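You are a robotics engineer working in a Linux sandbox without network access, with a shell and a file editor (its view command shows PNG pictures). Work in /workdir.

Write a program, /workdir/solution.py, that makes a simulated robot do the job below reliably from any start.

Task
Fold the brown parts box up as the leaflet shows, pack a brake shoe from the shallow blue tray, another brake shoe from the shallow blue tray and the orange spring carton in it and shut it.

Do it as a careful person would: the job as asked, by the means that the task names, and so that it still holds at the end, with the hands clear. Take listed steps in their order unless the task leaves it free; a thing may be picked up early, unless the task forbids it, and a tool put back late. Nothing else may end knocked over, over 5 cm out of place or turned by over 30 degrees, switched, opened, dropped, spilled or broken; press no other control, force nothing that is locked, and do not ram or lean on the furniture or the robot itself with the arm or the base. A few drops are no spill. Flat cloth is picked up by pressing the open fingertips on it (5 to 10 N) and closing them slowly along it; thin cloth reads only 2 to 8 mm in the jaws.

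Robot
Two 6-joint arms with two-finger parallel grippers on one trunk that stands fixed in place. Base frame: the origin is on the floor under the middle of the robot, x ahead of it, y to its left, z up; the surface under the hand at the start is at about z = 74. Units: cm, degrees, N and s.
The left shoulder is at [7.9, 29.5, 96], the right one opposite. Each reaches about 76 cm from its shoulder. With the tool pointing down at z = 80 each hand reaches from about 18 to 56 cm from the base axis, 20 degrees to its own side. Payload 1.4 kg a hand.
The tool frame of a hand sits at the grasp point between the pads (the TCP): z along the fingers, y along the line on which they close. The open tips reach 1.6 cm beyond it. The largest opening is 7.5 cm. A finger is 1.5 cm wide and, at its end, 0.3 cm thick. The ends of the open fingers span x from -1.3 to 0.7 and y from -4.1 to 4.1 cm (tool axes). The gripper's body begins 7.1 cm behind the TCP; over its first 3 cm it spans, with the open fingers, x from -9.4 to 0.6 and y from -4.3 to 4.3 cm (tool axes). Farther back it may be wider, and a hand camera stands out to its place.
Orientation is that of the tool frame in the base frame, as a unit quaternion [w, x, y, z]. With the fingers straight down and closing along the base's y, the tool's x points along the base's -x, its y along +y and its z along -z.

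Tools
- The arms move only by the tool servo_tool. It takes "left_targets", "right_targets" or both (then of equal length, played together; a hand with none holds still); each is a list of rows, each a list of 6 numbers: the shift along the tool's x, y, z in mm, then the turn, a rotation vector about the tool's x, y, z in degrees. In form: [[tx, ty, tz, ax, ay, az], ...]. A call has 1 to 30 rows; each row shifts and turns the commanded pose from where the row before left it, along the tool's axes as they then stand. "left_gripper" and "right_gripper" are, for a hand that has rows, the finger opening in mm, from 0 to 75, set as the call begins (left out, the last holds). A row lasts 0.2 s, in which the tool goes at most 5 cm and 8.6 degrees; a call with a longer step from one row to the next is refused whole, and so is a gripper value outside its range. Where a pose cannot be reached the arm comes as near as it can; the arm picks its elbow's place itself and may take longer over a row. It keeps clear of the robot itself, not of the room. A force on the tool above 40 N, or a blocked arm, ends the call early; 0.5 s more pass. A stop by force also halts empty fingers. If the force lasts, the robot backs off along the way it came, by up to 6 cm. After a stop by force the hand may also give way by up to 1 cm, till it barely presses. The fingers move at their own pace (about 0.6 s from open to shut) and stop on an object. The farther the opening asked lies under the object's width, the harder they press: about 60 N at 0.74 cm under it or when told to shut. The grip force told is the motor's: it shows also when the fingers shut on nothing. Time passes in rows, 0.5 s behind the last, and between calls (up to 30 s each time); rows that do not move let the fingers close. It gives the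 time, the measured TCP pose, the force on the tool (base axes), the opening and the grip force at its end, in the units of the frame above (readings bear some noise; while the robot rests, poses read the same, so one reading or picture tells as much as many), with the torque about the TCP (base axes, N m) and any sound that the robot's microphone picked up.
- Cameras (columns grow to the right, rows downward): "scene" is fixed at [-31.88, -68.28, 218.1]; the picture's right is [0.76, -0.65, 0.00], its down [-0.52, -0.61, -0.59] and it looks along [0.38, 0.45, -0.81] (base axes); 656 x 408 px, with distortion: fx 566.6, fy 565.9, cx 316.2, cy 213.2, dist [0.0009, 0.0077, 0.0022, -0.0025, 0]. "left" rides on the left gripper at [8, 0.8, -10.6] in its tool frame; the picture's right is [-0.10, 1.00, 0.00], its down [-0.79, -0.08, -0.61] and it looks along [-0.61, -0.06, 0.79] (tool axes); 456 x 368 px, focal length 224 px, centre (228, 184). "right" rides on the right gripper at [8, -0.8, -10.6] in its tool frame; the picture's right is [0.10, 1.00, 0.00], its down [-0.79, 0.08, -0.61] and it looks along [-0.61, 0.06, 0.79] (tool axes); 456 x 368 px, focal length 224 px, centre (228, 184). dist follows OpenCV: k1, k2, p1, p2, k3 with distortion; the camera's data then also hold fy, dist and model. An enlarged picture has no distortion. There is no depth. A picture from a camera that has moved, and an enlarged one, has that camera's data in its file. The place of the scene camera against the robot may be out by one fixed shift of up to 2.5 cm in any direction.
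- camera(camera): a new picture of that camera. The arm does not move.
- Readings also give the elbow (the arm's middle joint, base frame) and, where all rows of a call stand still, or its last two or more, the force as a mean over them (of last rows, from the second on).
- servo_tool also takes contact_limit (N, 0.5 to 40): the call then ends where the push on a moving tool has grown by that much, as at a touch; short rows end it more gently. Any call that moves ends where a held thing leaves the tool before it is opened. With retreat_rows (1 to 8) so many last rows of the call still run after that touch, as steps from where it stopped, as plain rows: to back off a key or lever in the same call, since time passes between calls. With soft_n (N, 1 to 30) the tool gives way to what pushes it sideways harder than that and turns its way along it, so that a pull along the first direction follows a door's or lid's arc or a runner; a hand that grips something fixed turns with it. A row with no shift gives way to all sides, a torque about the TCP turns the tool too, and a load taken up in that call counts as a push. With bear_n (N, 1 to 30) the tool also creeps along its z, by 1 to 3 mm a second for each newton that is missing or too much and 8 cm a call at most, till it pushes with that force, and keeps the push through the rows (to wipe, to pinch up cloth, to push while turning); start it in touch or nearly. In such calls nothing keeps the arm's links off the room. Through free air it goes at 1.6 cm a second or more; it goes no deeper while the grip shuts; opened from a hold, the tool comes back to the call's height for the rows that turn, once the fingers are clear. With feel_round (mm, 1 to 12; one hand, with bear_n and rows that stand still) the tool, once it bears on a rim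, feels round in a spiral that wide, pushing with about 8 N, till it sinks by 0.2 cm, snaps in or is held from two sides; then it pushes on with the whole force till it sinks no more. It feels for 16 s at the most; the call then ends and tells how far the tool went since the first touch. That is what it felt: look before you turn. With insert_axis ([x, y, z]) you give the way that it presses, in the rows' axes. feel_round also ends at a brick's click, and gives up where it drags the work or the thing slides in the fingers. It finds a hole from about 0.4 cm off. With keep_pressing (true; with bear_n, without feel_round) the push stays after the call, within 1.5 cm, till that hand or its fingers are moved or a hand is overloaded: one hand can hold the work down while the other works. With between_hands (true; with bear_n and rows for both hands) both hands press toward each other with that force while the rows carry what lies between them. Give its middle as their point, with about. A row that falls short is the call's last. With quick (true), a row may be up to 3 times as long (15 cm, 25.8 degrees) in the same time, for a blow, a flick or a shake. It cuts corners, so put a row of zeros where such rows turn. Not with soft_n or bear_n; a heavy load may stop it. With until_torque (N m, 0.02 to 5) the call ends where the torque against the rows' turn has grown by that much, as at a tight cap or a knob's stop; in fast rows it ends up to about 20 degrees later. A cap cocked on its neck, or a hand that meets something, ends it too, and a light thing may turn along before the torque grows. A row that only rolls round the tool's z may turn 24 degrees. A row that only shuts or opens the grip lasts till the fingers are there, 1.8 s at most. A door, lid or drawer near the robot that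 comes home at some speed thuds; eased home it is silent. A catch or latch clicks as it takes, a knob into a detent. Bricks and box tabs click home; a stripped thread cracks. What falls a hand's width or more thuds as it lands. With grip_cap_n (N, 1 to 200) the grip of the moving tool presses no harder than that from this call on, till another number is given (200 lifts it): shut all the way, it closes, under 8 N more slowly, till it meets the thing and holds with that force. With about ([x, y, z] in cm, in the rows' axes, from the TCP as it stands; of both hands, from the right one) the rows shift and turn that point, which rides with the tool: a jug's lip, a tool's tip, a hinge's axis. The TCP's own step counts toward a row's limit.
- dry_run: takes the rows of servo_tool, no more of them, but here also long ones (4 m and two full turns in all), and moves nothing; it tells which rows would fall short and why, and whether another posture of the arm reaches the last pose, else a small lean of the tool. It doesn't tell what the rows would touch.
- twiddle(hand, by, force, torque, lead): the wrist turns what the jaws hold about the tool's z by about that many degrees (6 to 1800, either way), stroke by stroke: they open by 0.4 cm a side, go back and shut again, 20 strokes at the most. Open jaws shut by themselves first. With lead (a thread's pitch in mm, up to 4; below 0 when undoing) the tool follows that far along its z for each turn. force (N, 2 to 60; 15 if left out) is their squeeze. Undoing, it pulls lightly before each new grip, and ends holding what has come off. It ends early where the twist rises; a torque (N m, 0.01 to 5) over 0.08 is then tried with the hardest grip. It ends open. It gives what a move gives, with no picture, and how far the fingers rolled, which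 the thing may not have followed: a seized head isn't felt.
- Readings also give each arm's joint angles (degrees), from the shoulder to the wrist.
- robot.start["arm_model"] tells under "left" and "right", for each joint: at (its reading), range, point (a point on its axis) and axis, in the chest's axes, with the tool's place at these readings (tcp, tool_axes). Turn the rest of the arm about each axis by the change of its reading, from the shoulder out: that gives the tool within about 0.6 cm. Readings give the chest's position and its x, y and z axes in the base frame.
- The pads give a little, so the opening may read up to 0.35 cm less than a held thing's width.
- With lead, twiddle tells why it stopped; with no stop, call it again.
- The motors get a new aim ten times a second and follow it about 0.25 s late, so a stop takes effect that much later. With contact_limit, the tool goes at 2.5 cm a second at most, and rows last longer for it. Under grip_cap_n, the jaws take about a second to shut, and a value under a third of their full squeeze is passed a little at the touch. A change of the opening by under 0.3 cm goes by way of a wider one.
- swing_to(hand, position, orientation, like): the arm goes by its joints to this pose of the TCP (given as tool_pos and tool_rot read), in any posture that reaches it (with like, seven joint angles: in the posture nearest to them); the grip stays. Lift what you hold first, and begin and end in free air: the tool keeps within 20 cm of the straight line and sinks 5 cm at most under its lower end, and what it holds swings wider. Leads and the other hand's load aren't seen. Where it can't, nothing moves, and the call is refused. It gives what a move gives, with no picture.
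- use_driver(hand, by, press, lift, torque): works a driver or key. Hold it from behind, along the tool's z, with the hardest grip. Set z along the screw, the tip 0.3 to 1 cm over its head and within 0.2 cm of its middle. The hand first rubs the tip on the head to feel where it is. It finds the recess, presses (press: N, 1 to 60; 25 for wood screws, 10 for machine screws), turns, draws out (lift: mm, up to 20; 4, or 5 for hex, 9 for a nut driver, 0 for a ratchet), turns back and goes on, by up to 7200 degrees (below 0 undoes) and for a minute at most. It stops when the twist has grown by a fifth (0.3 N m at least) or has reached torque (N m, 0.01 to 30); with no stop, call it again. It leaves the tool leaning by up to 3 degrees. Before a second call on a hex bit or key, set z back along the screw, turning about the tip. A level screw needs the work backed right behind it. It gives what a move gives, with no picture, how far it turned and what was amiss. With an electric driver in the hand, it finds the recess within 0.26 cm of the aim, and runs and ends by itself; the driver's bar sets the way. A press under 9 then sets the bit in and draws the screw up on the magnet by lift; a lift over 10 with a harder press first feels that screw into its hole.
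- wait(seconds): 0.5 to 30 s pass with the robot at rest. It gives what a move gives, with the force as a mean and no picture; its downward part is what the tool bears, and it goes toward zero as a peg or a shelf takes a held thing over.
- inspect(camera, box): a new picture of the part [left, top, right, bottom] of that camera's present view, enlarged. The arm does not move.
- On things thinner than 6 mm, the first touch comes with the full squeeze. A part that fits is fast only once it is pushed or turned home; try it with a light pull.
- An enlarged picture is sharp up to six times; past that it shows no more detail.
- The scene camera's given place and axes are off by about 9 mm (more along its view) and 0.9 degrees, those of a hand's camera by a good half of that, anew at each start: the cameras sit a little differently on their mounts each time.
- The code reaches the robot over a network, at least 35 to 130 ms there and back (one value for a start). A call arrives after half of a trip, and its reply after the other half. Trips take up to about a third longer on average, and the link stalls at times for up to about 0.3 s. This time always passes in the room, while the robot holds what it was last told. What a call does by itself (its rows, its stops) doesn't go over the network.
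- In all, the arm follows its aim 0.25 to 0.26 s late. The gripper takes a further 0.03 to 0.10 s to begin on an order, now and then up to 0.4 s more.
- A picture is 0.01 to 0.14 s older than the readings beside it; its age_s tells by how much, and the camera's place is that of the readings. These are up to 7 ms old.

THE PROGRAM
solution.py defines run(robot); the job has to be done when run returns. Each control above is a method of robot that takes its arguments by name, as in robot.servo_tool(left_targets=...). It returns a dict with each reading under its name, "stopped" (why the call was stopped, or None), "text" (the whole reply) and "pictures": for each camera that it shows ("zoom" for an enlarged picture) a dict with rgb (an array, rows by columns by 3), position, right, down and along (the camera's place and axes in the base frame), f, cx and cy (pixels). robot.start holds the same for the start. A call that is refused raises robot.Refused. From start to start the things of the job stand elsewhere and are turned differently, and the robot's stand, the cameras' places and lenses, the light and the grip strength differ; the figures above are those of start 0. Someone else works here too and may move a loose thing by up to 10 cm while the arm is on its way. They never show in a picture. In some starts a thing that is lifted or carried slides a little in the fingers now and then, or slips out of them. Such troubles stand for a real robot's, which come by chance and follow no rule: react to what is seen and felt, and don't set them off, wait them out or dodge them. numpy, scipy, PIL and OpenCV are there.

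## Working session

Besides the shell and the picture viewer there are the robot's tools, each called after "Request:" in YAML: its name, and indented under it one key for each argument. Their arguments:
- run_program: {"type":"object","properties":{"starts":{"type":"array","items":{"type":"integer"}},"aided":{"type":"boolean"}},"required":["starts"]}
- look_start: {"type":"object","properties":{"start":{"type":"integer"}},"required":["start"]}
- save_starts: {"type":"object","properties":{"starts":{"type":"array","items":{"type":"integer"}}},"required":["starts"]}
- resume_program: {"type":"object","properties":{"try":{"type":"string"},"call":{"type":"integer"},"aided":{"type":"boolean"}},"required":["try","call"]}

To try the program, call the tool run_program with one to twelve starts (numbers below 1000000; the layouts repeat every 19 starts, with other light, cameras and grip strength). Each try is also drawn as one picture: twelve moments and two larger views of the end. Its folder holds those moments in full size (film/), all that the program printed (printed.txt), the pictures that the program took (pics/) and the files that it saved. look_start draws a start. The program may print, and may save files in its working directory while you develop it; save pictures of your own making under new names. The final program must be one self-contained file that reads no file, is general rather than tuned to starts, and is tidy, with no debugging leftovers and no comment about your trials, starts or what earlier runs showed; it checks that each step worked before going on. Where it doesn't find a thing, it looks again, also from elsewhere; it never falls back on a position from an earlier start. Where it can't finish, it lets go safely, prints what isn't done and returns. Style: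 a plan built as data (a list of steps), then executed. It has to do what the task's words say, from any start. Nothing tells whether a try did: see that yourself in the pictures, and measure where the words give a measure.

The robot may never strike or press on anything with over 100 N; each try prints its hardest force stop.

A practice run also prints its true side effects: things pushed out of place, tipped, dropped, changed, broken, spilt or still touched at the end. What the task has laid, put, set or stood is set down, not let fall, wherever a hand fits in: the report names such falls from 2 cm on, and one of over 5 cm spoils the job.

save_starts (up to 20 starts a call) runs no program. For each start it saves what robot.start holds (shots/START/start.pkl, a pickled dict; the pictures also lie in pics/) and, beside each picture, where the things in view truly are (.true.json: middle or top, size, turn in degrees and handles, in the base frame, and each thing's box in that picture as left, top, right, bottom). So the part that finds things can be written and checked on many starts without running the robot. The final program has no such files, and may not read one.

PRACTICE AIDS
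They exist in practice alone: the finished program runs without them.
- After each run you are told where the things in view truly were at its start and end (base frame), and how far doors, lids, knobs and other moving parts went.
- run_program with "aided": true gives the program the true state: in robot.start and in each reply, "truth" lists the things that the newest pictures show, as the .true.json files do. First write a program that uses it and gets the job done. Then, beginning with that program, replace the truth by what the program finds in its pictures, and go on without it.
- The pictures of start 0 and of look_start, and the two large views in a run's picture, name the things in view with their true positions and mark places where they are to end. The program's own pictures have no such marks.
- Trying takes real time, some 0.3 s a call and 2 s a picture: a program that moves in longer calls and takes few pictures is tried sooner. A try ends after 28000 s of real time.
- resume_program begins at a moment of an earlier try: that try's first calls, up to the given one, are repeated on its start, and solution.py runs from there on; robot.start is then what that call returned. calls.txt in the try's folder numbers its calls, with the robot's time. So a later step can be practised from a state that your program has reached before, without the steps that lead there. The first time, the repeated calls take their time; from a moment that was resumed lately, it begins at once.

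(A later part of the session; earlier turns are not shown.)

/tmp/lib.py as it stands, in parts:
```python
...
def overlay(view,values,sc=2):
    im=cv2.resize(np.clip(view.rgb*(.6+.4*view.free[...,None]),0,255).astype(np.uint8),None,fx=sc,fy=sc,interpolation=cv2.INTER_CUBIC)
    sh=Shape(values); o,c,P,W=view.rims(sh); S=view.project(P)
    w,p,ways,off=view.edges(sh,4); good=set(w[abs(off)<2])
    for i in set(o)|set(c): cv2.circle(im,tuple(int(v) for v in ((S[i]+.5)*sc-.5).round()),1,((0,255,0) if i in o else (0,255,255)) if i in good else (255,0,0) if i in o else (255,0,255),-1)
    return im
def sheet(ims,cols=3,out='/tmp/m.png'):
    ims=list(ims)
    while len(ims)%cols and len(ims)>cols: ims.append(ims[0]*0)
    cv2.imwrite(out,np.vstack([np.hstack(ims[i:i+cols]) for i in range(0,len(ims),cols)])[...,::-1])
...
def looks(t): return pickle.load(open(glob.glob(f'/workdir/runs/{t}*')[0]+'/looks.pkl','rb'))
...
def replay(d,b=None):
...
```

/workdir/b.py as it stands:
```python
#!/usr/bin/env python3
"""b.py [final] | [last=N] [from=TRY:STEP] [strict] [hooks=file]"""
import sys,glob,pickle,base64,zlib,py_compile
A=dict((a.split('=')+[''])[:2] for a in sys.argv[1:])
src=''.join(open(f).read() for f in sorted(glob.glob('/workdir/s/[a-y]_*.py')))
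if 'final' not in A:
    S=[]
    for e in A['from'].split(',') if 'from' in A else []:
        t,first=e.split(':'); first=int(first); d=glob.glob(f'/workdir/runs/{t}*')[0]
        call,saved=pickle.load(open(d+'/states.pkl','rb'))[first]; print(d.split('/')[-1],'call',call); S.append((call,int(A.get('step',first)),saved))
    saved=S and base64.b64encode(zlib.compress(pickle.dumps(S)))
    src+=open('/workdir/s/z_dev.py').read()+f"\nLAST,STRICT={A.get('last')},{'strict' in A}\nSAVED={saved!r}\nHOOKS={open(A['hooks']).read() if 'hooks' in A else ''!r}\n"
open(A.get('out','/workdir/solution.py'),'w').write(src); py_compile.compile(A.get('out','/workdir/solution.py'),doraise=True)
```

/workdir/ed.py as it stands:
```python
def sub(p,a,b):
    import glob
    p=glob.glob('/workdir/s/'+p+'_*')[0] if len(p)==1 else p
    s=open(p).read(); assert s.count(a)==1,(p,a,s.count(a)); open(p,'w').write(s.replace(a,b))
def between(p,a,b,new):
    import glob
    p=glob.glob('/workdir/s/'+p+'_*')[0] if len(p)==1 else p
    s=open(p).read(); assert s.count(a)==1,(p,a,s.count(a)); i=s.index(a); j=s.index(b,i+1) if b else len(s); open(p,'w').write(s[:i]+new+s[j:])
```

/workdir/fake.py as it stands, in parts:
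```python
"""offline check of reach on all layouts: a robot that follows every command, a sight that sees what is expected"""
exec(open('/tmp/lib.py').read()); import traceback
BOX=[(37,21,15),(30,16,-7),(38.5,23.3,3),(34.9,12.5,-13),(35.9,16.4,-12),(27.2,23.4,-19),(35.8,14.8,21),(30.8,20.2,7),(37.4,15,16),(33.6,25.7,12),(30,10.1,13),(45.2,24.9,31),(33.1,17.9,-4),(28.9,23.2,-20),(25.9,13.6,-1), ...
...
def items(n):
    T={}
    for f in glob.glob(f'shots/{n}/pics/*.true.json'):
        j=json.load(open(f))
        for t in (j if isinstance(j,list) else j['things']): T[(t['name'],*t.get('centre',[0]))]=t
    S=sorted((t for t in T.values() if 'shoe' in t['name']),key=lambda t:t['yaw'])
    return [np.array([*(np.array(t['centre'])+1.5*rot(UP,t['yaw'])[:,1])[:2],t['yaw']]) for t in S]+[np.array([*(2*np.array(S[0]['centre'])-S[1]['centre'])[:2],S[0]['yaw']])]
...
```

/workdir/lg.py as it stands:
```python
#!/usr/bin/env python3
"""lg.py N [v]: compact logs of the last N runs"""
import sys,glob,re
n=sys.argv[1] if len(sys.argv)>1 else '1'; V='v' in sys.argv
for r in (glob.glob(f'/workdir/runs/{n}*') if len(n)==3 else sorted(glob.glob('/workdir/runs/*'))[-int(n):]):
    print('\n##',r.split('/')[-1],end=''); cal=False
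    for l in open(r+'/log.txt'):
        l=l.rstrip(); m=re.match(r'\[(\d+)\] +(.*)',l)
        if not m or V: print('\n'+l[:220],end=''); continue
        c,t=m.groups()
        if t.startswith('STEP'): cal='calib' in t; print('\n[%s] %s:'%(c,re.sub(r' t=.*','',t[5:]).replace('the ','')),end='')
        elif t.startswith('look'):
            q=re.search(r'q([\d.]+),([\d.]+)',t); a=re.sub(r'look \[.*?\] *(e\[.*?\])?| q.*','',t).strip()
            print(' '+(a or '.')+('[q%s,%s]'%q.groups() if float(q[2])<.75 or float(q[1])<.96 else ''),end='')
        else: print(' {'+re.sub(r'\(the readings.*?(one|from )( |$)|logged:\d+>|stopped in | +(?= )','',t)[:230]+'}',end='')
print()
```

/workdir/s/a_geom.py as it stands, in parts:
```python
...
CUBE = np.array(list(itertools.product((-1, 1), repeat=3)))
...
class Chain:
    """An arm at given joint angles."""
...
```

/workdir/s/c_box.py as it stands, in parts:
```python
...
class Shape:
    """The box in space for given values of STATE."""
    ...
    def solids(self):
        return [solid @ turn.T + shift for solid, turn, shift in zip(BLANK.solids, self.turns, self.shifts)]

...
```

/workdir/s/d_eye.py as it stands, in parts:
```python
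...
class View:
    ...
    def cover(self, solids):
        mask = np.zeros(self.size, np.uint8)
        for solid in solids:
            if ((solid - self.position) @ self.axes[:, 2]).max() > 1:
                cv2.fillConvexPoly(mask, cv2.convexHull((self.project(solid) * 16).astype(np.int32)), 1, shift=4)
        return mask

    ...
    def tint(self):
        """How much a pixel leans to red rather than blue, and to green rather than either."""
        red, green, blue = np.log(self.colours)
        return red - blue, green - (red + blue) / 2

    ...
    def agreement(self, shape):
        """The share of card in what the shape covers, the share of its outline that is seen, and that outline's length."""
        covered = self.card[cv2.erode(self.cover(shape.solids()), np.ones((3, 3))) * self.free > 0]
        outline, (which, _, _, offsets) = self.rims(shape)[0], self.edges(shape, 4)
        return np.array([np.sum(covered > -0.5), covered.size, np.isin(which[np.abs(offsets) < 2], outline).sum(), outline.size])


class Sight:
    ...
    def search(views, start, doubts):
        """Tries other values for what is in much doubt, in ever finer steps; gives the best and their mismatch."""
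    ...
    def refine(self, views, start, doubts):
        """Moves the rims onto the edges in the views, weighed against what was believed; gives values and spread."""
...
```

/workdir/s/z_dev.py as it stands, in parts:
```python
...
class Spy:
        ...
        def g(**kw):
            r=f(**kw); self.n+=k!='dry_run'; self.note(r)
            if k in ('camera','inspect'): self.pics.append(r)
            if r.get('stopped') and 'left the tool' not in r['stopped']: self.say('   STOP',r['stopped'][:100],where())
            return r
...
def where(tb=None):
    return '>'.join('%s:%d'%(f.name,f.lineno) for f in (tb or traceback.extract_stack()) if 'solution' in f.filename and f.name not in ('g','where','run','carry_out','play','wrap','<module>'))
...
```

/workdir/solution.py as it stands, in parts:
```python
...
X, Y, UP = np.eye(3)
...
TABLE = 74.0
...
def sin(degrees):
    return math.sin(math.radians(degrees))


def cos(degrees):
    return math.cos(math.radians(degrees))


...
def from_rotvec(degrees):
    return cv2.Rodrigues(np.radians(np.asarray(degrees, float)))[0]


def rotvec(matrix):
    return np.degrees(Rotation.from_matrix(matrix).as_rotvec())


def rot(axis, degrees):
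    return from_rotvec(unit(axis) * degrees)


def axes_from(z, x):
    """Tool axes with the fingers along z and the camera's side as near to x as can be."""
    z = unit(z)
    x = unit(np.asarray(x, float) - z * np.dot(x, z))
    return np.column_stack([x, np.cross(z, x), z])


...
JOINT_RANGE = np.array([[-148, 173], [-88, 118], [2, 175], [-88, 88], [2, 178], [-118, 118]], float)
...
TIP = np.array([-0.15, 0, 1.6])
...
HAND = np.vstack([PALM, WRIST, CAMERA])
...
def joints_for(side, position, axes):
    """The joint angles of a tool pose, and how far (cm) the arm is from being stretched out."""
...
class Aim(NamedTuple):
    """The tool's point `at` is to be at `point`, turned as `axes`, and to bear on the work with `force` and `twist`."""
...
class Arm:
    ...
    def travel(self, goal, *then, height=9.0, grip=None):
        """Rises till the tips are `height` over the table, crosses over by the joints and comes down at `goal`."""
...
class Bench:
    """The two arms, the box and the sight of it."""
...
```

```bash
cd /workdir; ./lg.py 087 | wc; for d in runs/087*; do echo $d; grep -E "TROUBLE|FAILED|STOP|LOST|END|Error" $d/log.txt | cut -c1-170 | head -8; done
```

```text
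     87    2245   13853
runs/087_start19
[236]    STOP stopped in row 1 (left hand): the force on the tool passed its limit at 40 N (the readings are from  logged:1694>act:1086>move:253
[239] TROUBLE the right arm was halted: stopped in row 1 (left hand): the force on the tool passed its limit at 40 N (the readings are from after the stop); the commanded
[283] TROUBLE the right hand cannot reach its place logged:1694>act:1125>hover:779>travel:273>move:247 [39.3 22.8 20.9] t0 RS=85 LS=82 rfe=86 lfe=81 rbe=86 lbe=86 IW=18
[289] TROUBLE the right hand cannot reach its place logged:1694>act:1125>hover:779>travel:273>move:247 [39.3 22.8 20.9] t0 RS=85 LS=82 rfe=86 lfe=81 rbe=86 lbe=86 IW=18
[295] TROUBLE the right hand cannot reach its place logged:1694>act:1125>hover:779>travel:273>move:247 [39.3 22.8 20.9] t0 RS=85 LS=82 rfe=86 lfe=81 rbe=86 lbe=86 IW=18
[301] TROUBLE the right hand cannot reach its place logged:1694>act:1125>hover:779>travel:273>move:247 [39.3 22.8 20.9] t0 RS=85 LS=82 rfe=86 lfe=81 rbe=86 lbe=86 IW=18
[307] FAILED roll the front wall over and lock its tabs
[308] END [39.3 22.8 20.9] t0 RS=85 LS=82 rfe=86 lfe=81 rbe=86 lbe=86 IW=18 t=594/836
runs/087_start23
[94]    STOP stopped in row 1 (left hand): the force on the tool passed its limit at 40 N (the readings are from  logged:1694>act:1031>grip:948>move:253
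[97] TROUBLE the left arm was halted: stopped in row 1 (left hand): the force on the tool passed its limit at 40 N (the readings are from after the stop); the commanded p
[109]    STOP stopped in row 1 (left hand): the force on the tool passed its limit at 40 N (the readings are from  logged:1694>act:1031>grip:948>move:253
[112] TROUBLE the left arm was halted: stopped in row 1 (left hand): the force on the tool passed its limit at 40 N (the readings are from after the stop); the commanded 
[133]   LOOK FAILED [36. 22.  0.] e[-0.9  0.   0.6] RS=45(+13) LS=91(+2) lfe=-21(-3) lbe=-21(-3) q1.00,0.49,182
[133]   LOOK FAILED [36. 22.  0.] e[-0.9  0.   0.6] RS=45(+13) lfe=-21(-3) lbe=-21(-3) q1.00,0.49,182
[133] TROUBLE the box does not look as it should logged:1694>act:1040>hover:918>hover:780>look:774 [36.9 22.  -0.6] t0 RS=32 LS=89 lfe=-18 lbe=-18
[184]   LOOK FAILED [37.  21.1  0.8] e[-0.6  0.4  0.5] q1.00,0.52,141
runs/087_start26
[616] END [34.4 14.6 -2.7] t0 RS=90 LS=90 rfe=90 lfe=90 rbe?=90 lbe?=90 FW=90 WT=84 IW=96 BW=88 LID=94 rw?=90 lw=90 flap?=85 t=1207/1668
runs/087_start30
[281]   LOOK FAILED [38.6 21.9  6.1] e[ -1.5   9.5 -21.1] LS=83(-7) lfe=79(-9) rbe=88(+18) FW=52 WT=35(+9) IW=70(-12) q0.94,0.53,245
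[281] TROUBLE the right hand cannot reach its place logged:1694>act:1125>hover:779>travel:273>move:247 [40.1 12.4 27.2] t0 RS=89 LS=90 rfe?=88 lfe=87 rbe=70 lbe=86 FW?=52
[287] TROUBLE the right hand cannot reach its place logged:1694>act:1125>hover:779>travel:273>move:247 [40.1 12.4 27.2] t0 RS=89 LS=90 rfe?=88 lfe=87 rbe=70 lbe=86 FW?=52
[293] TROUBLE the right hand cannot reach its place logged:1694>act:1125>hover:779>travel:273>move:247 [40.1 12.4 27.2] t0 RS=89 LS=90 rfe?=88 lfe=87 rbe=70 lbe=86 FW?=52
[299] FAILED roll the front wall over and lock its tabs
[300] END [40.1 12.4 27.2] t0 RS=89 LS=90 rfe?=88 lfe=87 rbe=70 lbe=86 FW?=52 WT?=26 IW=82 t=613/833
runs/087_start34
[27]   LOOK FAILED [30.7 26.2 18.2] e[ 2.  -0.4 -0.9] q0.87,0.83,90
[27]   LOOK FAILED [30.7 26.2 18.2] e[ 2.  -0.4 -0.9] q0.87,0.83,90
[135] TROUBLE the left arm was halted: row 9 (row 9: the arm would meet the robot's body; short by 0.4 cm and 1.0 degrees) logged:1694>act:1034>roll:976>move:256 [28.  22
[223] TROUBLE the left arm was halted: row 20 (row 20: the arm would meet the robot's body; short by 2.0 cm and 0.0 degrees) logged:1694>act:1085>travel:273>move:256 [35.
[239] TROUBLE the left arm was halted: row 20 (row 20: the arm would meet the robot's body; short by 2.7 cm and 1.0 degrees) logged:1694>act:1085>travel:273>move:256 [34.
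[254] TROUBLE the left arm was halted: row 20 (row 20: the arm would meet the robot's body; short by 2.8 cm and 1.0 degrees) logged:1694>act:1085>travel:273>move:256 [34.
[270] TROUBLE the left arm was halted: row 20 (row 20: the arm would meet the robot's body; short by 2.8 cm and 1.0 degrees) logged:1694>act:1085>travel:273>move:256 [34.
[277] FAILED turn in the left back ear
runs/087_start37
[192] TROUBLE the left arm was halted: row 23 (row 23: the arm would meet the robot's body; short by 0.4 cm and 0.0 degrees) logged:1694>act:1085>travel:273>move:256 [35.
[207] TROUBLE the left arm was halted: row 23 (row 23: the arm would meet the robot's body; short by 0.9 cm and 0.0 degrees) logged:1694>act:1085>travel:273>move:256 [35.
[222] TROUBLE the left arm was halted: row 20 (row 20: the arm would meet the robot's body; short by 1.3 cm and 0.0 degrees) logged:1694>act:1085>travel:273>move:256 [34.
[237] TROUBLE the left arm was halted: row 20 (row 20: the arm would meet the robot's body; short by 1.4 cm and 0.0 degrees) logged:1694>act:1085>travel:273>move:256 [34.
[244] FAILED turn in the left back ear
[245] END [34.5 17.9 -0.8] t0 RS?=87 LS=88 rfe=-26 lfe=-22 rbe=87 lbe=-22 IW=18 t=457/588
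```

```bash
cd /workdir; python3 - <<'E'
from ed import *
between('lg.py',"        else: print(' {'","print()\n",'''        elif t.startswith('STOP'): pass
        else:
            t=re.sub(r'\\(the readings.*?(?=logged)|logged:\\d+>|stopped in | +(?= )|the |row \\d+ |>move:\\d+|arm was halted: |on tool passed its limit |>hover:\\d+|>look:\\d+','',t).replace('on tool passed its limit ','')
            print(' {'+t[:200]+'}',end='')
''')
sub('lg.py',"if len(n)==3 else","if len(n)>=3 else")
E
./lg.py 087_start23; ./lg.py 087_start26 | tail -n 10;  ./lg.py 087_start30 | tail -n 3 | cut -c1-700; ./lg.py 087_start19 | tail -n 3 | cut -c1-600; ./lg.py 087_start34 | cut -c1-500 | head -9;  ./lg.py 087_start37 | cut -c1-300 | tail -n 3
```

```text
## 087_start23
[0] 0 find box: .
[5] 1 calibrate left arm: . . . . . . . . . .
[28] 2 draw box clear of robot: . RS=18[q1.00,0.69] RS=36 {held 2.39}
[61] 3 fold up left side: RS=48[q1.00,0.66] .[q1.00,0.69] LS=20[q1.00,0.66] LS=36[q1.00,0.63] {TROUBLE left (left hand): force at 40 N act:1031>grip:948 [38.7 22.4 -1.5] t0 RS=47 LS=37} . {TROUBLE left (left hand): force at 40 N act:1031>grip:948 [39.8 22.4 0.5] t0 RS=47 LS=41} LS=42[q1.00,0.73] {held 1.6} {LOOK FAILED [36. 22. 0.] e[-0.9 0. 0.6] RS=45(+13) LS=91(+2) lfe=-21(-3) lbe=-21(-3) q1.00,0.49,182} {LOOK FAILED [36. 22. 0.] e[-0.9 0. 0.6] RS=45(+13) lfe=-21(-3) lbe=-21(-3) q1.00,0.49,182} {TROUBLE box does not look as it should act:1040 [36.9 22. -0.6] t0 RS=32 LS=89 lfe=-18 lbe=-18}
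[139] 4 fold up right side: RS=32 LS=88 lfe=-18 lbe=-15(+3) RS=55 lbe=-15(+3) {held 1.28} RS=89 rfe=-25 rbe=-21(+4) lbe=-14(+4)
[169] 5 calibrate right arm: rbe=-26 lbe=-15(+3)[q1.00,0.70] . . . {LOOK FAILED [37. 21.1 0.8] e[-0.6 0.4 0.5] q1.00,0.52,141} {LOOK FAILED [37. 21.1 0.8] e[-0.6 0.4 0.5] q1.00,0.54,146} . . .
[191] 6 break in inner wall: .[q1.00,0.70] IW=16(-3)[q1.00,0.60]
[206] 7 turn in right back ear: lbe=-13(+5) RS=86 rbe=83(-3) lbe=-13(+5)
[219] 8 turn in left back ear: lfe=-15(+2) lbe=87
[227] 9 turn in right front ear: LS=85(-2) rfe=5 rfe=92(+6)
[243] 10 turn in left front ear: rfe=92(+6) LS=79(-6) rfe=93(+8) lfe=49(+3) LS=83 rfe=94(+8) lfe=79
[265] 11 roll front wall over and lock its tabs: rfe=93(+7) rbe=88(+2) {HEARD click, click} LS=89 rfe=90 lfe=89 FW=88 WT=84(+2) IW=97[q1.00,0.66]
[308] 12 draw lid clear of robot: RS=90[q1.00,0.61] {held 1.67}
[316] 13 fold up left wing: .[q1.00,0.68] .[q1.00,0.69] .[q1.00,0.65] lw=21[q1.00,0.66] lw=34[q1.00,0.64] lw=47[q1.00,0.61] {held 1.74} lw=85(-4)[q1.00,0.61] {held 1.68} {TROUBLE left (left hand): arm was blocked; commanded pose is now measured one act:1034>roll:976 [25.7 20. -4.2] t0 RS=90 LS=89 rfe?=90 lfe?=90 rbe=86 lbe=86 FW?=90 WT=82 IW?=97 lw=90}
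[409] 14 fold up right wing: {TROUBLE left hand cannot reach its place act:1024>travel:273 [25.7 20. -4.2] t0 RS=90 LS=89 rfe?=90 lfe?=90 rbe=86 lbe=86 FW?=90 WT=82 IW?=97 lw=90} {TROUBLE left hand cannot reach its place act:1024>travel:273 [25.7 20. -4.2] t0 RS=90 LS=89 rfe?=90 lfe=90 rbe=86 lbe=86 FW?=90 WT?=82 IW?=97 lw=90} lw=94(+3)[q1.00,0.67] lw=88(-2)[q1.00,0.72] rw=20[q1.00,0.74] rw=35[q1.00,0.71] {held 2.23} rw=89[q1.00,0.71]
[463] 15 break in flap: rbe=91(+6) lw=84(-6)[q1.00,0.67] rbe=91(+6) lw=84(-6) flap=22[q1.00,0.68] rbe=96(+10) lw=83(-7) flap=31[q1.00,0.66] rbe=97(+11) lw=84(-6) flap=45[q1.00,0.66]
[502] 16 raise back wall and lid: {LOOK FAILED [35.6 18.4 -1.1] e[-0.8 0.3 0.5] rbe=97(+11) lw=84(-6) q1.00,0.56,254} {LOOK FAILED [35.6 18.4 -1.1] e[-0.8 0.3 0.5] rbe=97(+11) lw=84(-6) q1.00,0.57,257} {TROUBLE box does not look as it should act:1237>lift:1262>act:994 [36.4 18.1 -1.6] t0 RS=90 LS=89 rfe?=90 lfe?=90 rbe=86 lbe=86 FW?=90 WT=82 IW?=97 rw=90 lw=90 flap=46} rbe=96(+10) lw=89[q1.00,0.63] {held 1.05} rbe=96(+10)[q1.00,0.63] {held 1.42} {LOOK FAILED [33.8 14. -3. ] e[-1.3 -0.1 -0.2] rbe=96(+10) flap=90 q1.00,0.53,164} {LOOK FAILED [33.8 14. -3. ] e[-1.3 -0.1 -0.2] rbe=96(+10) q1.00,0.53,164} {TROUBLE box does not look as it should act:1237>lift:1271 [35.1 14.1 -2.8] t0 RS=90 LS=89 rfe?=90 lfe?=90 rbe=86 lbe=86 FW?=90 WT=82 IW?=97 rw=90 lw=90 flap=90} {LOOK FAILED [33.8 14. -3. ] e[-1.1 1.4 -0.8] rbe=96(+10) flap=90(+40) q0.99,0.55,272} rbe=96(+10) lw=93(+3) flap=51[q1.00,0.66] {held 1.45} {LOOK FAILED [33.8 14. -3. ] e[-1.2 0.2 0.2] rbe=96(+10) flap=90 q1.00,0.53,178} {LOOK FAILED [33.8 14. -3. ] e[-1.2 0.2 0.2] rbe=96(+10) q1.00,0.52,175} {TROUBLE box does not look as it should act:1237>lift:1271 [35. 13.8 -3.2] t0 RS=90 LS=89 rfe?=90 lfe?=90 rbe=86 lbe=86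 FW?=90 WT=82 IW?=97 rw=90 lw=90 flap=89} {LOOK FAILED [33.8 14. -3. ] e[-1. 1.4 -0.4] rbe=96(+10) flap=90(+39) q0.98,0.57,287} rbe=47(-39) lbe=83(-2) rw=92(+2) flap=50[q1.00,0.68] {held 1.38} {LOOK FAILED [33.8 14. -3. ] e[-1.3 0.1 0.2] rbe=47(-39) flap=90 q1.00,0.54,180} {LOOK FAILED [33.8 14. -3. ] e[-1.3 0.1 0.2] rbe=47(-39) q1.00,0.53,176} {TROUBLE box does not look as it should act:1237>lift:1271 [35.1 13.9 -3.2] t0 RS=90 LS=89 rfe?=90 lfe?=90 rbe=86 lbe=86 FW?=90 WT=82 IW?=97 rw=90 lw=90 flap=90} {FAILED raise back wall and lid} {END [35. 12.5 -2.6] t0 RS=90 LS=89 rfe?=90 lfe?=90 rbe=86 lbe=86 FW=90 WT=82 IW?=97 rw=90 lw=90 flap=51 t=1000/1358}
[264] 11 roll front wall over and lock its tabs: rbe=90(+4) {HEARD click, click} LS=88 lfe=89 rbe=86 FW=88 WT=84(-2) IW=97(+4)
[304] 12 draw lid clear of robot: RS=89 IW=96(+4) {held 1.77}
[312] 13 fold up left wing: . . . . . lw=12(-2) lw=30 lw=44 {held 1.78} lw=90
[412] 14 fold up right wing: . rw=9 rw=29 rw=57 {held 1.42} rw=90
[466] 15 break in flap: . flap=19 flap=37
[493] 16 raise back wall and lid: . {held 1.8} flap=45 {held 1.1} flap=90 BW=41 flap=51
[525] 17 pack a brake shoe: {part 0.88 [ 38.9 -18. 274. ] e[-0.3 -0.5 0. ]} {part 0.78 [ 39.1 -18.2 272. ] e[-0.1 -0.7 -2. ]} {opening 2.0} . {brought 8 [30.1 13.6]} . {part 0.73 [ 30.1 13.3 268. ] e[ 0.1 -0.5 -2. ]}
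[545] 18 pack another brake shoe: {part 0.81 [ 48.3 -16.8 276. ] e[-0.3 -0.9 -5. ]} {part 0.79 [ 48.7 -16.8 280. ] e[ 0.1 -0.9 -1. ]} {opening 2.05} . {brought 12 [35.1 13.5]} .[q0.93,0.96] {part 0.73 [ 34.9 13.3 268. ] e[ 0.1 -0.6 -3. ]}
[565] 19 pack spring carton: {part 0.76 [ 28.1 -19.2 270. ] e[-0.3 -0.3 -4. ]} {part 0.75 [ 28.3 -19.2 274. ] e[-0.1 -0.3 0. ]} {opening 3.9} . {brought 16 [39.1 11.8]} .[q0.91,0.96] {part 0.59 [ 39.1 11.9 266. ] e[ 0.3 0.2 -1. ]}
[585] 20 shut lid: rbe=81(-9) lbe=81(-9) BW=87 LID=93(-2) flap=86 {ALL DONE} {END [34.4 14.6 -2.7] t0 RS=90 LS=90 rfe=90 lfe=90 rbe?=90 lbe?=90 FW=90 WT=84 IW=96 BW=88 LID=94 rw?=90 lw=90 flap?=85 t=1207/1668}
[187] 9 turn in right front ear: LS=85 rfe=7 rfe=87
[203] 10 turn in left front ear: . rfe=89(+3) lfe=44 lfe=78
[225] 11 roll front wall over and lock its tabs: . {LOOK FAILED [38.6 21.9 6.1] e[ -1.5 9.5 -21.1] LS=83(-7) lfe=79(-9) rbe=88(+18) FW=52 WT=35(+9) IW=70(-12) q0.94,0.53,245} LS=89 lfe=82(-5) rbe=68(-2) lbe=62(-24) FW=57(+5) IW=77(-5) {TROUBLE right hand cannot reach its place act:1125>travel:273 [40.1 12.4 27.2] t0 RS=89 LS=90 rfe?=88 lfe=87 rbe=70 lbe=86 FW?=52 WT?=26 IW?=82} {TROUBLE right hand cannot reach its place act:1125>travel:273 [40.1 12.4 27.2] t0 RS=89 LS=90 rfe?=88 lfe=87 rbe=70 lbe=86 FW?=52 WT?=26 IW=82} {TROUBLE right hand cannot reach its place act:1125>travel:273 [40.1 12.4 27.2] t0 RS=89 LS=90 rfe?=88 lfe=87 rbe=70 lbe=86 FW?=52 WT?=26 IW=82} {FAILED roll front wall over 
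[212] 9 turn in right front ear: rfe=3 rfe=86
[228] 10 turn in left front ear: . {TROUBLE right (left hand): force at 40 N act:1086 [37.8 21.8 -1.2] t0 RS=85 LS=80 rfe=86 lfe=13 rbe=86 lbe?=86 IW=18} LS=82(+3) lfe=-2(-14) lfe=51 lfe=75 RS=83(-2) lfe=82
[282] 11 roll front wall over and lock its tabs: {TROUBLE right hand cannot reach its place act:1125>travel:273 [39.3 22.8 20.9] t0 RS=85 LS=82 rfe=86 lfe=81 rbe=86 lbe=86 IW=18} {TROUBLE right hand cannot reach its place act:1125>travel:273 [39.3 22.8 20.9] t0 RS=85 LS=82 rfe=86 lfe=81 rbe=86 lbe=86 IW=18} {TROUBLE right hand cannot reach its place act:1125>travel:273 [39.3 22.8 20.9] t0 RS=85 LS=82 rfe=86 lfe=81 rbe=86 lbe=86 IW=18} {TROUBLE right hand cannot reach its place act:1125>travel:273 [39.3 22.8 20.9] t0 RS=85 LS=82 rfe=86 lfe=81 rbe=86 lbe=86 IW=18} {FAILED roll front wall over an

## 087_start34
[0] 0 find box: .
[5] 1 calibrate left arm: . . . . .[q0.97,0.74] .[q0.94,0.94] .[q0.95,0.82] . .[q0.93,0.70] {LOOK FAILED [30.7 26.2 18.2] e[ 2. -0.4 -0.9] q0.87,0.83,90} {LOOK FAILED [30.7 26.2 18.2] e[ 2. -0.4 -0.9] q0.87,0.83,90}
[28] 2 draw box clear of robot: . RS=14 RS=34 RS=57 {held 1.68}
[76] 3 fold up left side: . LS=6 LS=26 LS=43 {held 0.96} LS=62 lbe=-9(-10) {held 1.68} {TROUBLE left (row 9: arm would meet robot's body; short by 0.4 cm and 1.0 degrees) act:1034>roll:976 [28. 22.7 5.3] t0 RS=56 LS=66}
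[141] 4 fold up right side: lbe=-21(-21) . {held 1.45} RS=89 rfe=-24 rbe=-21(+3) lbe=-14(-14)
[159] 5 calibrate right arm: lbe=-10(-10) rbe=-25 lbe=-12(-12) lbe=-11(-12)[q1.00,0.66] lbe=-11(-12) lbe=-11(-11) lbe=-11(-11)[q1.00,0.71] . .
[179] 6 break in inner wall: lbe=-12(-12) lbe=-13(-13) IW=7 lbe=-14(-15) IW=23(-2)
[148] 6 break in inner wall: . IW=7(-2) IW=21(-3)
[175] 7 turn in right back ear: . RS=86 rbe=82(-5)
[188] 8 turn in left back ear: {TROUBLE left (row 23: arm would meet robot's body; short by 0.4 cm and 0.0 degrees) act:1085>travel:273 [35.9 21.3 0.6] t0 RS?=87 LS=88 rfe=-26 lfe=-22 rbe=87 lbe=-22 IW=23} rbe=88 IW=17 {TROUBLE left (row 23: arm would meet robot's body; short by 0.9 cm and 0.0 degre
```

```bash
cd /workdir; cat > /tmp/t1.py <<'E'
exec(open('/tmp/lib.py').read())
ims=[]
L=looks('087_start23'); F=[d for d in L if not d['ok']]
for d in (F[0],F[6]):
    b,V=replay(d); val,_=b.sight.refine(V,b.sight.search(V,b.box.values,d['doubts'])[0],d['doubts'])
    ims+=[cv2.resize(overlay(v,val),None,fx=.62,fy=.62,interpolation=cv2.INTER_AREA) for v in V]
    for v in V: print(v.arm.name,v.agreement(Shape(val)),v.rgb[-45:-10, 170:290].mean(axis=(0, 1)))
ims.append(cv2.resize(np.dstack([np.uint8(V[0].card*127+128)]*3),ims[0].shape[1::-1]))
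sheet(ims,2)
E
python3 /tmp/t1.py
```

```text
left [44545 44547    74   140] [33.89 32.47 30.85]
right [10607 10686   108   230] [47.74 48.08 48.98]
right [8069 8069  164  308] [52.86 53.22 54.11]
```

View /tmp/m.png

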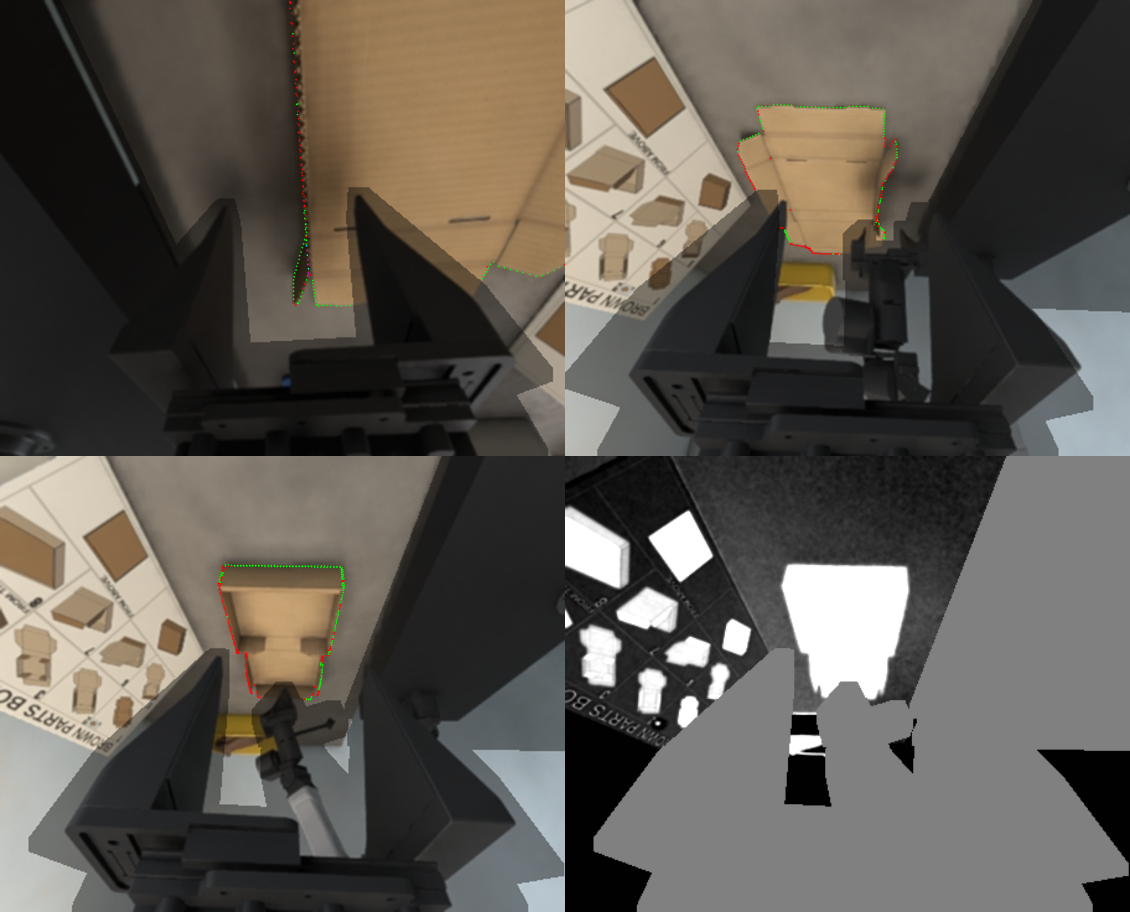

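```bash
cd /workdir; cat > /tmp/t1.py <<'E'
exec(open('/tmp/lib.py').read())
for t in sorted(glob.glob('runs/08[3-7]*')):
    if t[5:] in ('084_start9','084_start14','086_start12'): continue
    L=[d for d in looks(t[5:]) if d.get('ok')][2::3]; R={'left':[],'right':[]}
    for d in L:
        b,V=replay(d)
        if d['doubts'].max()>4: continue
        for v in V:
            c=v.cover(Shape(b.box.values).solids()); w=v.tint[0]; ins=(cv2.erode(c,np.ones((15,15)))*v.free)>0; out=((cv2.dilate(c,np.ones((45,45)))-cv2.dilate(c,np.ones((19,19))))*v.free)>0
            if ins.sum()<500 or out.sum()<500: continue
            R[v.arm.name].append([*np.percentile(w[ins],[3,50]),*np.percentile(w[out],[50,85]),np.median(w[(w>.33)&(v.card>0)])])
    print(t[5:],*['%s card %s table %s est %s'%(k[0],np.array(r)[:,:2].min(0),np.array(r)[:,2:4].max(0),np.percentile(np.array(r)[:,4],[0,100])) for k,r in R.items() if r])
E
python3 /tmp/t1.py
```

```text
083_start7 l card [0.42 0.45] table [0.12 0.13] est [0.44 0.48] r card [0.35 0.5 ] table [0.14 0.16] est [0.5 0.5]
084_start11 l card [0.35 0.38] table [0.09 0.1 ] est [0.38 0.44] r card [0.28 0.4 ] table [0.08 0.09] est [0.4  0.41]
085_start12 l card [0.43 0.46] table [0.11 0.14] est [0.46 0.49] r card [0.47 0.5 ] table [0.14 0.16] est [0.5  0.51]
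085_start14 l card [0.35 0.39] table [0.07 0.09] est [0.39 0.42] r card [0.43 0.46] table [0.11 0.12] est [0.46 0.46]
085_start9 l card [0.41 0.45] table [0.12 0.52] est [0.45 0.46] r card [0.44 0.47] table [0.15 0.17] est [0.48 0.51]
087_start19 l card [0.41 0.44] table [0.1  0.12] est [0.44 0.47] r card [0.14 0.47] table [0.13 0.15] est [0.47 0.49]
087_start23 l card [0.33 0.44] table [0.14 0.16] est [0.44 0.51] r card [0.48 0.52] table [0.21 0.23] est [0.52 0.56]
087_start26 l card [0.41 0.44] table [0.13 0.16] est [0.44 0.48] r card [0.04 0.43] table [0.1  0.11] est [0.43 0.53]
087_start30 l card [0.41 0.44] table [0.11 0.13] est [0.44 0.48] r card [0.11 0.43] table [0.1  0.26] est [0.43 0.46]
087_start34 l card [0.41 0.44] table [0.12 0.16] est [0.44 0.47] r card [0.44 0.47] table [0.13 0.16] est [0.47 0.49]
087_start37 l card [0.42 0.45] table [0.15 0.17] est [0.45 0.49] r card [0.46 0.49] table [0.17 0.62] est [0.49 0.52]
```

```bash
cd /workdir; ls runs/087_start30/film | tr '\n' ' '; awk '$1>=225 && $1<=282' runs/087_start30/calls.txt | cut -c1-150 | sed -n '1,3p;24,40p'
```

```text
00_0s.png 01_28s.png 02_61s.png 03_91s.png 04_115s.png 05_147s.png 06_200s.png 07_251s.png 08_322s.png 09_401s.png 10_534s.png 11_613s.png 225 484.0 s camera
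226 486.0 s servo_tool
227 489.4 s servo_tool
248 534.0 s servo_tool
249 536.0 s servo_tool
250 539.6 s servo_tool
251 540.6 s servo_tool
252 542.2 s servo_tool
253 544.0 s servo_tool
254 545.4 s servo_tool
255 547.1 s servo_tool
256 548.5 s servo_tool
257 549.9 s servo_tool
258 551.7 s servo_tool
259 552.9 s servo_tool
260 555.3 s servo_tool
261 557.9 s servo_tool
262 559.0 s servo_tool
263 561.5 s servo_tool
264 564.5 s servo_tool
```

```bash
cd /workdir; cat > exp/guard.py <<'E'

import pickle
def run(robot):
    b=Bench(robot); L=b.left; rng=np.random.default_rng(0); out=[]
    b.right.travel(Aim(np.array([30,-40,97.]),axes_from(-UP,-X))); L.travel(Aim(np.array([36,22,92.]),axes_from(-UP,-X)),grip=1)
    while len(out)<420:
        k=len(out)%3
        if k==0: R=rot(UP,rng.uniform(-8,8))@axes_from((-sin(t:=rng.uniform(-68,50)),0,-cos(t)),Y*rng.choice([1,-1]))
        else: R=from_rotvec([*rng.normal(0,18,2),0])@rot(UP,rng.uniform(-115,115))@axes_from(-UP,-X)
        p=np.array([36,rng.uniform(10,50),TABLE+rng.uniform(0,3 if k==0 else 12)]); tcp=p-R@TIP
        def ok(x):
            q,s=joints_for(1,tcp+X*(x-36),R); return min(*(q-JOINT_RANGE[:,0]),*(JOINT_RANGE[:,1]-q),5*s)>1
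        def m(x):
            P=tcp+X*(x-36)+HAND@R.T; return P[(P[:,2]>80)&(P[:,2]<97)&(P[:,1]<48),0].min(initial=99)
        xs=[x for x in np.arange(48,8,-.5) if ok(x) and 11<m(x)<23]
        if len(xs)<8 or m(xs[0])<19 or m(xs[-1])>15: continue
        a,c=tcp+X*(xs[0]-36),tcp+X*(xs[-1]-36); p0,R0=L.command
        rows=[[*(R0.T@(a-p0)*10),*rotvec(R0.T@R)],[*(R.T@(c-a)*10),0,0,0]]
        r=robot.dry_run(left_targets=[[float(v) for v in w] for w in rows]); out.append((a,c,R,r['text']))
    pickle.dump(out,open('guard.pkl','wb')); print(' '*3000)
E
./b.py final; cat exp/guard.py >> solution.py
```

```text
(no output)
```

Request:
run_program:
  starts: [0]
  aided: true

```text
start 0: the program ran to its end; ended at 32 s after 422 calls; force stops 0; side effects: none; picture: runs/088_start0/film.png
truly, at the start (base frame, cm): brown parts box middle [37.0, 21.0, 74.1], turned 15.0 degrees; brake shoe middle [42.2, -13.1, 75.4], turned -86.0 degrees; brown parts box inside top [37.0, 21.2, 74.3], turned 15.0 degrees; brake shoe middle [32.7, -13.1, 75.4], turned -93.0 degrees; orange spring carton middle [23.2, -13.2, 75.4], turned -93.0 degrees; shallow blue tray middle [32.7, -13.1, 74.5], turned -89.0 degrees; brown parts box left side middle [25.2, 18.0, 74.1], turned to 0.0 degrees (shut 90.0, open 0.0); brown parts box back wall middle [34.1, 32.4, 74.1], turned to -0.0 degrees (shut 90.0, open 0.0); brown parts box left back ear middle [22.3, 29.3, 74.1], turned to 0.0 degrees (shut 90.0, open 0.0); brown parts box front wall middle [40.0, 9.7, 74.1], turned to -0.0 degrees (shut 90.0, open 0.0); brown parts box left front ear middle [28.2, 6.6, 74.1], turned to -0.0 degrees (shut 90.0, open 0.0); brown parts box inner wall middle [41.4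, 4.1, 74.1], turned to -0.0 degrees (shut 90.0, open 0.0); brown parts box right side middle [48.9, 24.1, 74.1], turned to 0.0 degrees (shut 90.0, open 0.0); brown parts box wall top middle [40.7, 6.9, 74.1], turned to -0.0 degrees (shut 90.0, open 0.0); brown parts box right back ear middle [45.9, 35.4, 74.1], turned to 0.0 degrees (shut 90.0, open 0.0); brown parts box right front ear middle [51.8, 12.7, 74.1], turned to -0.0 degrees (shut 90.0, open 0.0)
truly, at the end (base frame, cm): brown parts box middle [37.0, 21.0, 74.1], turned 15.0 degrees; brake shoe middle [42.2, -13.1, 75.4], turned -86.0 degrees; brown parts box inside top [37.0, 21.2, 74.3], turned 15.0 degrees; brake shoe middle [32.7, -13.1, 75.4], turned -93.0 degrees; orange spring carton middle [23.2, -13.2, 75.4], turned -93.0 degrees; green t-shirt middle [30.5, -48.3, 79.3], its own corners (two of the hem, then the upper outer ends) [[37.1, -47.4, 74.6], [35.9, -44.8, 74.5], [39.2, -48.5, 74.5], [32.7, -37.7, 79.8]], the middle of its top edge [27.3, -44.6, 84.7], 11% lying open; brown parts box back wall middle [34.1, 32.4, 74.1], turned to -0.0 degrees (shut 90.0, open 0.0); brown parts box left side middle [25.2, 18.0, 74.1], turned to 0.0 degrees (shut 90.0, open 0.0); brown parts box right side middle [48.9, 24.1, 74.1], turned to 0.0 degrees (shut 90.0, open 0.0); brown parts box front wall middle [40.0, 9.7, 74.1], turned to -0.0 degrees (shut 90.0, open 0.0); brown parts box left back ear middle [22.3, 29.3, 74.1], turned to 0.0 degrees (shut 90.0, open 0.0); brown parts box wall top middle [40.7, 6.9, 74.1], turned to -0.0 degrees (shut 90.0, open 0.0); brown parts box right back ear middle [45.9, 35.4, 74.1], turned to 0.0 degrees (shut 90.0, open 0.0); brown parts box left front ear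 middle [28.2, 6.6, 74.1], turned to -0.0 degrees (shut 90.0, open 0.0); brown parts box right front ear middle [51.8, 12.7, 74.1], turned to -0.0 degrees (shut 90.0, open 0.0); brown parts box inner wall middle [41.4, 4.1, 74.1], turned to -0.0 degrees (shut 90.0, open 0.0)
truly, parts that move: brown parts box left side turns from 90 (shut) to 0 (open) degrees: 0 at the start, 0 to 0 on the way, 0 at the end; brown parts box back wall turns from 90 (shut) to 0 (open) degrees: -0 at the start, -0 to -0 on the way, -0 at the end; brown parts box left back ear turns from 90 (shut) to 0 (open) degrees: 0 at the start, 0 to 0 on the way, 0 at the end; brown parts box front wall turns from 90 (shut) to 0 (open) degrees: -0 at the start, -0 to -0 on the way, -0 at the end; brown parts box left front ear turns from 90 (shut) to 0 (open) degrees: -0 at the start, -0 to -0 on the way, -0 at the end; brown parts box inner wall turns from 90 (shut) to 0 (open) degrees: -0 at the start, -0 to -0 on the way, -0 at the end; brown parts box right side turns from 90 (shut) to 0 (open) degrees: 0 at the start, 0 to 0 on the way, 0 at the end; brown parts box wall top turns from 90 (shut) to 0 (open) degrees: -0 at the start, -0 to -0 on the way, -0 at the end
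```

```bash
cd /workdir; python3 -c "
import pickle,glob,re,collections
o=pickle.load(open(sorted(glob.glob('runs/*/guard.pkl'))[-1],'rb'))
for k,v in collections.Counter(re.sub(r'[\d.]+ (cm|deg)','N',t[-1])[:260] for t in o).most_common(6): print(v,k)
"
```

```text
164 every row is in reach
159 left hand would fall short: row 2 (row 2: the arm would meet the robot's body; short by N and Nrees; no clear posture reaches the last pose from here)
3 left hand would fall short: row 2 (row 2: the arm would meet the robot's body; short by N and Nrees; no clear posture reaches the last pose from here; it does with the tool turned by [-2.0, 15.0, 0.0] degrees about the base axes)
3 left hand would fall short: row 2 (row 2: the arm would meet the robot's body; short by N and Nrees; no clear posture reaches the last pose from here; it does with the tool turned by [-1.0, 15.0, 0.0] degrees about the base axes)
2 left hand would fall short: row 2 (row 2: the arm would meet the robot's body; short by N and Nrees; no clear posture reaches the last pose from here; it does with the tool turned by [1.0, 15.0, 0.0] degrees about the base axes)
2 left hand would fall short: row 2 (row 2: the arm would meet the robot's body; short by N and Nrees; no clear posture reaches the last pose from here; it does with the tool turned by [0.0, 15.0, 0.0] degrees about the base axes)
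```

```bash
cd /workdir; cat > /tmp/t1.py <<'E'
exec(open('/tmp/lib.py').read()); from scipy import optimize
o=pickle.load(open('runs/088_start0/guard.pkl','rb')); P=[];R=[];H=[];K=[]
for i,(a,c,r,t) in enumerate(o):
    m=re.search(r"short: row 2 \(row 2: the arm would meet the robot's body; short by ([\d.]+)",t)
    if m: P.append(c+X*float(m[1])); H.append(1)
    elif 'every' in t: P.append(c); H.append(0)
    else: continue
    R.append(r); K.append(i%3)
P,R,H,K=map(np.array,(P,R,H,K)); H=H>0; print(len(P),H.sum())
W=np.array([Chain(1,joints_for(1,p,r)[0]).points[3] for p,r in zip(P,R)])
pts=P[:,None]+np.einsum('nij,kj->nki',R,HAND); pts=np.concatenate([pts,W[:,None]+3*CUBE],1)
m=np.where((pts[...,2]>80.5)&(pts[...,2]<95)&(pts[...,1]<47),pts[...,0],99); part=m.argmin(1)//8; m=m.min(1)
for k in range(4): print('part',k,'hit',np.percentile(m[H&(part==k)],[0,10,50,90,100]) if (H&(part==k)).any() else '',(H&(part==k)).sum(),'free',np.percentile(m[~H&(part==k)],[0,50,100]) if (~H&(part==k)).any() else '')
def dist(v):
    S=v[4:].reshape(-1,4); c=P[:,None]+np.einsum('nij,kj->nki',R,S[1:,:3]); c=np.concatenate([W[:,None],c],1)
    d=np.stack([c[...,0]-v[0],c[...,1]-v[1],np.maximum(v[2]-c[...,2],c[...,2]-v[3])],-1)
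    return np.linalg.norm(np.maximum(d,0),axis=-1)+np.minimum(d.max(-1),0)-S[:,3]
def res(v): d=dist(v).min(1); return np.concatenate([np.where(H,d,np.minimum(d,0)),.02*(v-v0)])
best=None; rng=np.random.default_rng(0)
v00=np.array([12,43,85,92, 0,0,0,6, 8,0,-11,6, -4.4,0,-10,7, -4.4,0,-16,7, -5,3,-7,6, -5,-3,-7,6, 0,0,-3,4.])
for i in range(25):
    v0=v00+rng.normal(0,1,len(v00))*(i>0); f=optimize.least_squares(res,v0,loss='soft_l1',f_scale=.2,max_nfev=80)
    if best is None or f.cost<best.cost: best=f
v=best.x; print(v[:4],'\n',v[4:].reshape(-1,4)); d=dist(v); print(np.percentile(d.min(1)[H],[0,5,50,95,100]),d.min(1)[~H].min(),np.bincount(d.argmin(1)[H]))
pickle.dump((P,R,H,W),open('/tmp/g.pkl','wb'))
E
python3 /tmp/t1.py
```

```text
419 255
part 0 hit [11.93 13.66 15.29 16.54 19.58] 183 free [11.06 11.7  99.  ]
part 1 hit [12.17 12.47 14.01 14.78 15.17] 7 free [11.05 13.62 19.49]
part 2 hit [11.69 12.12 13.69 15.05 15.77] 60 free [11.   11.3  17.05]
part 3 hit [11.6  11.83 12.76 16.08 16.27] 5 free [12.15 12.69 13.71]
[16.13 42.8  79.64 85.61] 
 [[ -0.12   0.29  -0.27   4.56]
 [  8.46   0.81 -12.2    1.98]
 [ -7.55  -0.14  -7.94   4.44]
 [ -3.44  -0.08 -17.34   3.01]
 [ -1.85   0.19  -7.57   4.41]
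 [ -0.79   0.03  -3.46   2.65]
 [ -0.05   0.01   0.39   1.73]]
[-0.7  -0.28 -0.    0.31  5.3 ] -1.1381894133177375 [ 2 26 51  5 63 49 59]
```

```bash
cd /workdir; cat > /tmp/t1.py <<'E'
exec(open('/tmp/lib.py').read()); from scipy import optimize
P,R,H,W=pickle.load(open('/tmp/g.pkl','rb'))
def dist(v):
    S=v[4:].reshape(-1,4); c=P[:,None]+np.einsum('nij,kj->nki',R,S[1:,:3]*(1,0,1)); c=np.concatenate([W[:,None],c],1)
    d=np.stack([c[...,0]-v[0],c[...,1]-v[1],np.maximum(v[2]-c[...,2],c[...,2]-v[3])],-1)
    return np.linalg.norm(np.maximum(d,0),axis=-1)+np.minimum(d.max(-1),0)-S[:,3]
def res(v): d=dist(v).min(1); return np.concatenate([np.where(H,d,np.minimum(d,0)),.02*(v-v0)])
best=None; rng=np.random.default_rng(0)
v00=np.array([16,43,80,86, 0,0,0,4.5, 8.5,0,-12,2, -7.5,0,-8,4.4, -4.4,0,-17,3, -2,0,-7.5,4.4, -1,0,-3.5,2.6, 0,0,0.4,1.7, 5,0,-10,2])
for i in range(25):
    v0=v00+rng.normal(0,.6,len(v00))*(i>0); f=optimize.least_squares(res,v0,loss='cauchy',f_scale=.3,max_nfev=80)
    if best is None or f.cost<best.cost: best=f
v=best.x; print(v[:4],'\n',v[4:].reshape(-1,4)); d=dist(v); print(np.percentile(d.min(1)[H],[0,5,50,95,100]),d.min(1)[~H].min(),np.bincount(d.argmin(1)[H]))
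for i in np.flatnonzero(H&(d.min(1)>.6)): print(d[i].min().round(1),d[i].argmin(),P[i],R[i][:,2],R[i][:,0],joints_for(1,P[i],R[i])[0].round())
E
python3 /tmp/t1.py
```

```text
[16.75 43.03 80.17 85.63] 
 [[  0.29   0.33  -0.48   4.16]
 [  8.23   0.98 -12.03   1.81]
 [ -7.53   0.62  -7.94   3.92]
 [ -3.77   0.29 -17.05   2.7 ]
 [ -1.68   0.29  -7.08   3.68]
 [ -0.55   0.18  -2.9    2.04]
 [ -0.03  -0.57   1.01   0.82]
 [  7.48   0.5   -8.99  -0.15]]
[-1.31 -0.36  0.02  0.44  5.11] -0.8161295278841276 [ 2 25 59  5 69 50 43  2]
2.6 2 [24.42 27.22 84.64] [ 0.5   0.14 -0.85] [ 0.18 -0.98 -0.05] [  4. -52. 171.  30. 100. 102.]
0.7 4 [22.03 42.76 76.1 ] [ 0.17 -0.01 -0.99] [-0.03 -1.    0.  ] [-52.  14. 149.  11.  82.  36.]
5.1 5 [23.09 26.11 85.04] [ 0.04 -0.2  -0.98] [-1.   -0.07 -0.02] [  1.  -6. 142.  42.  79.   5.]
```

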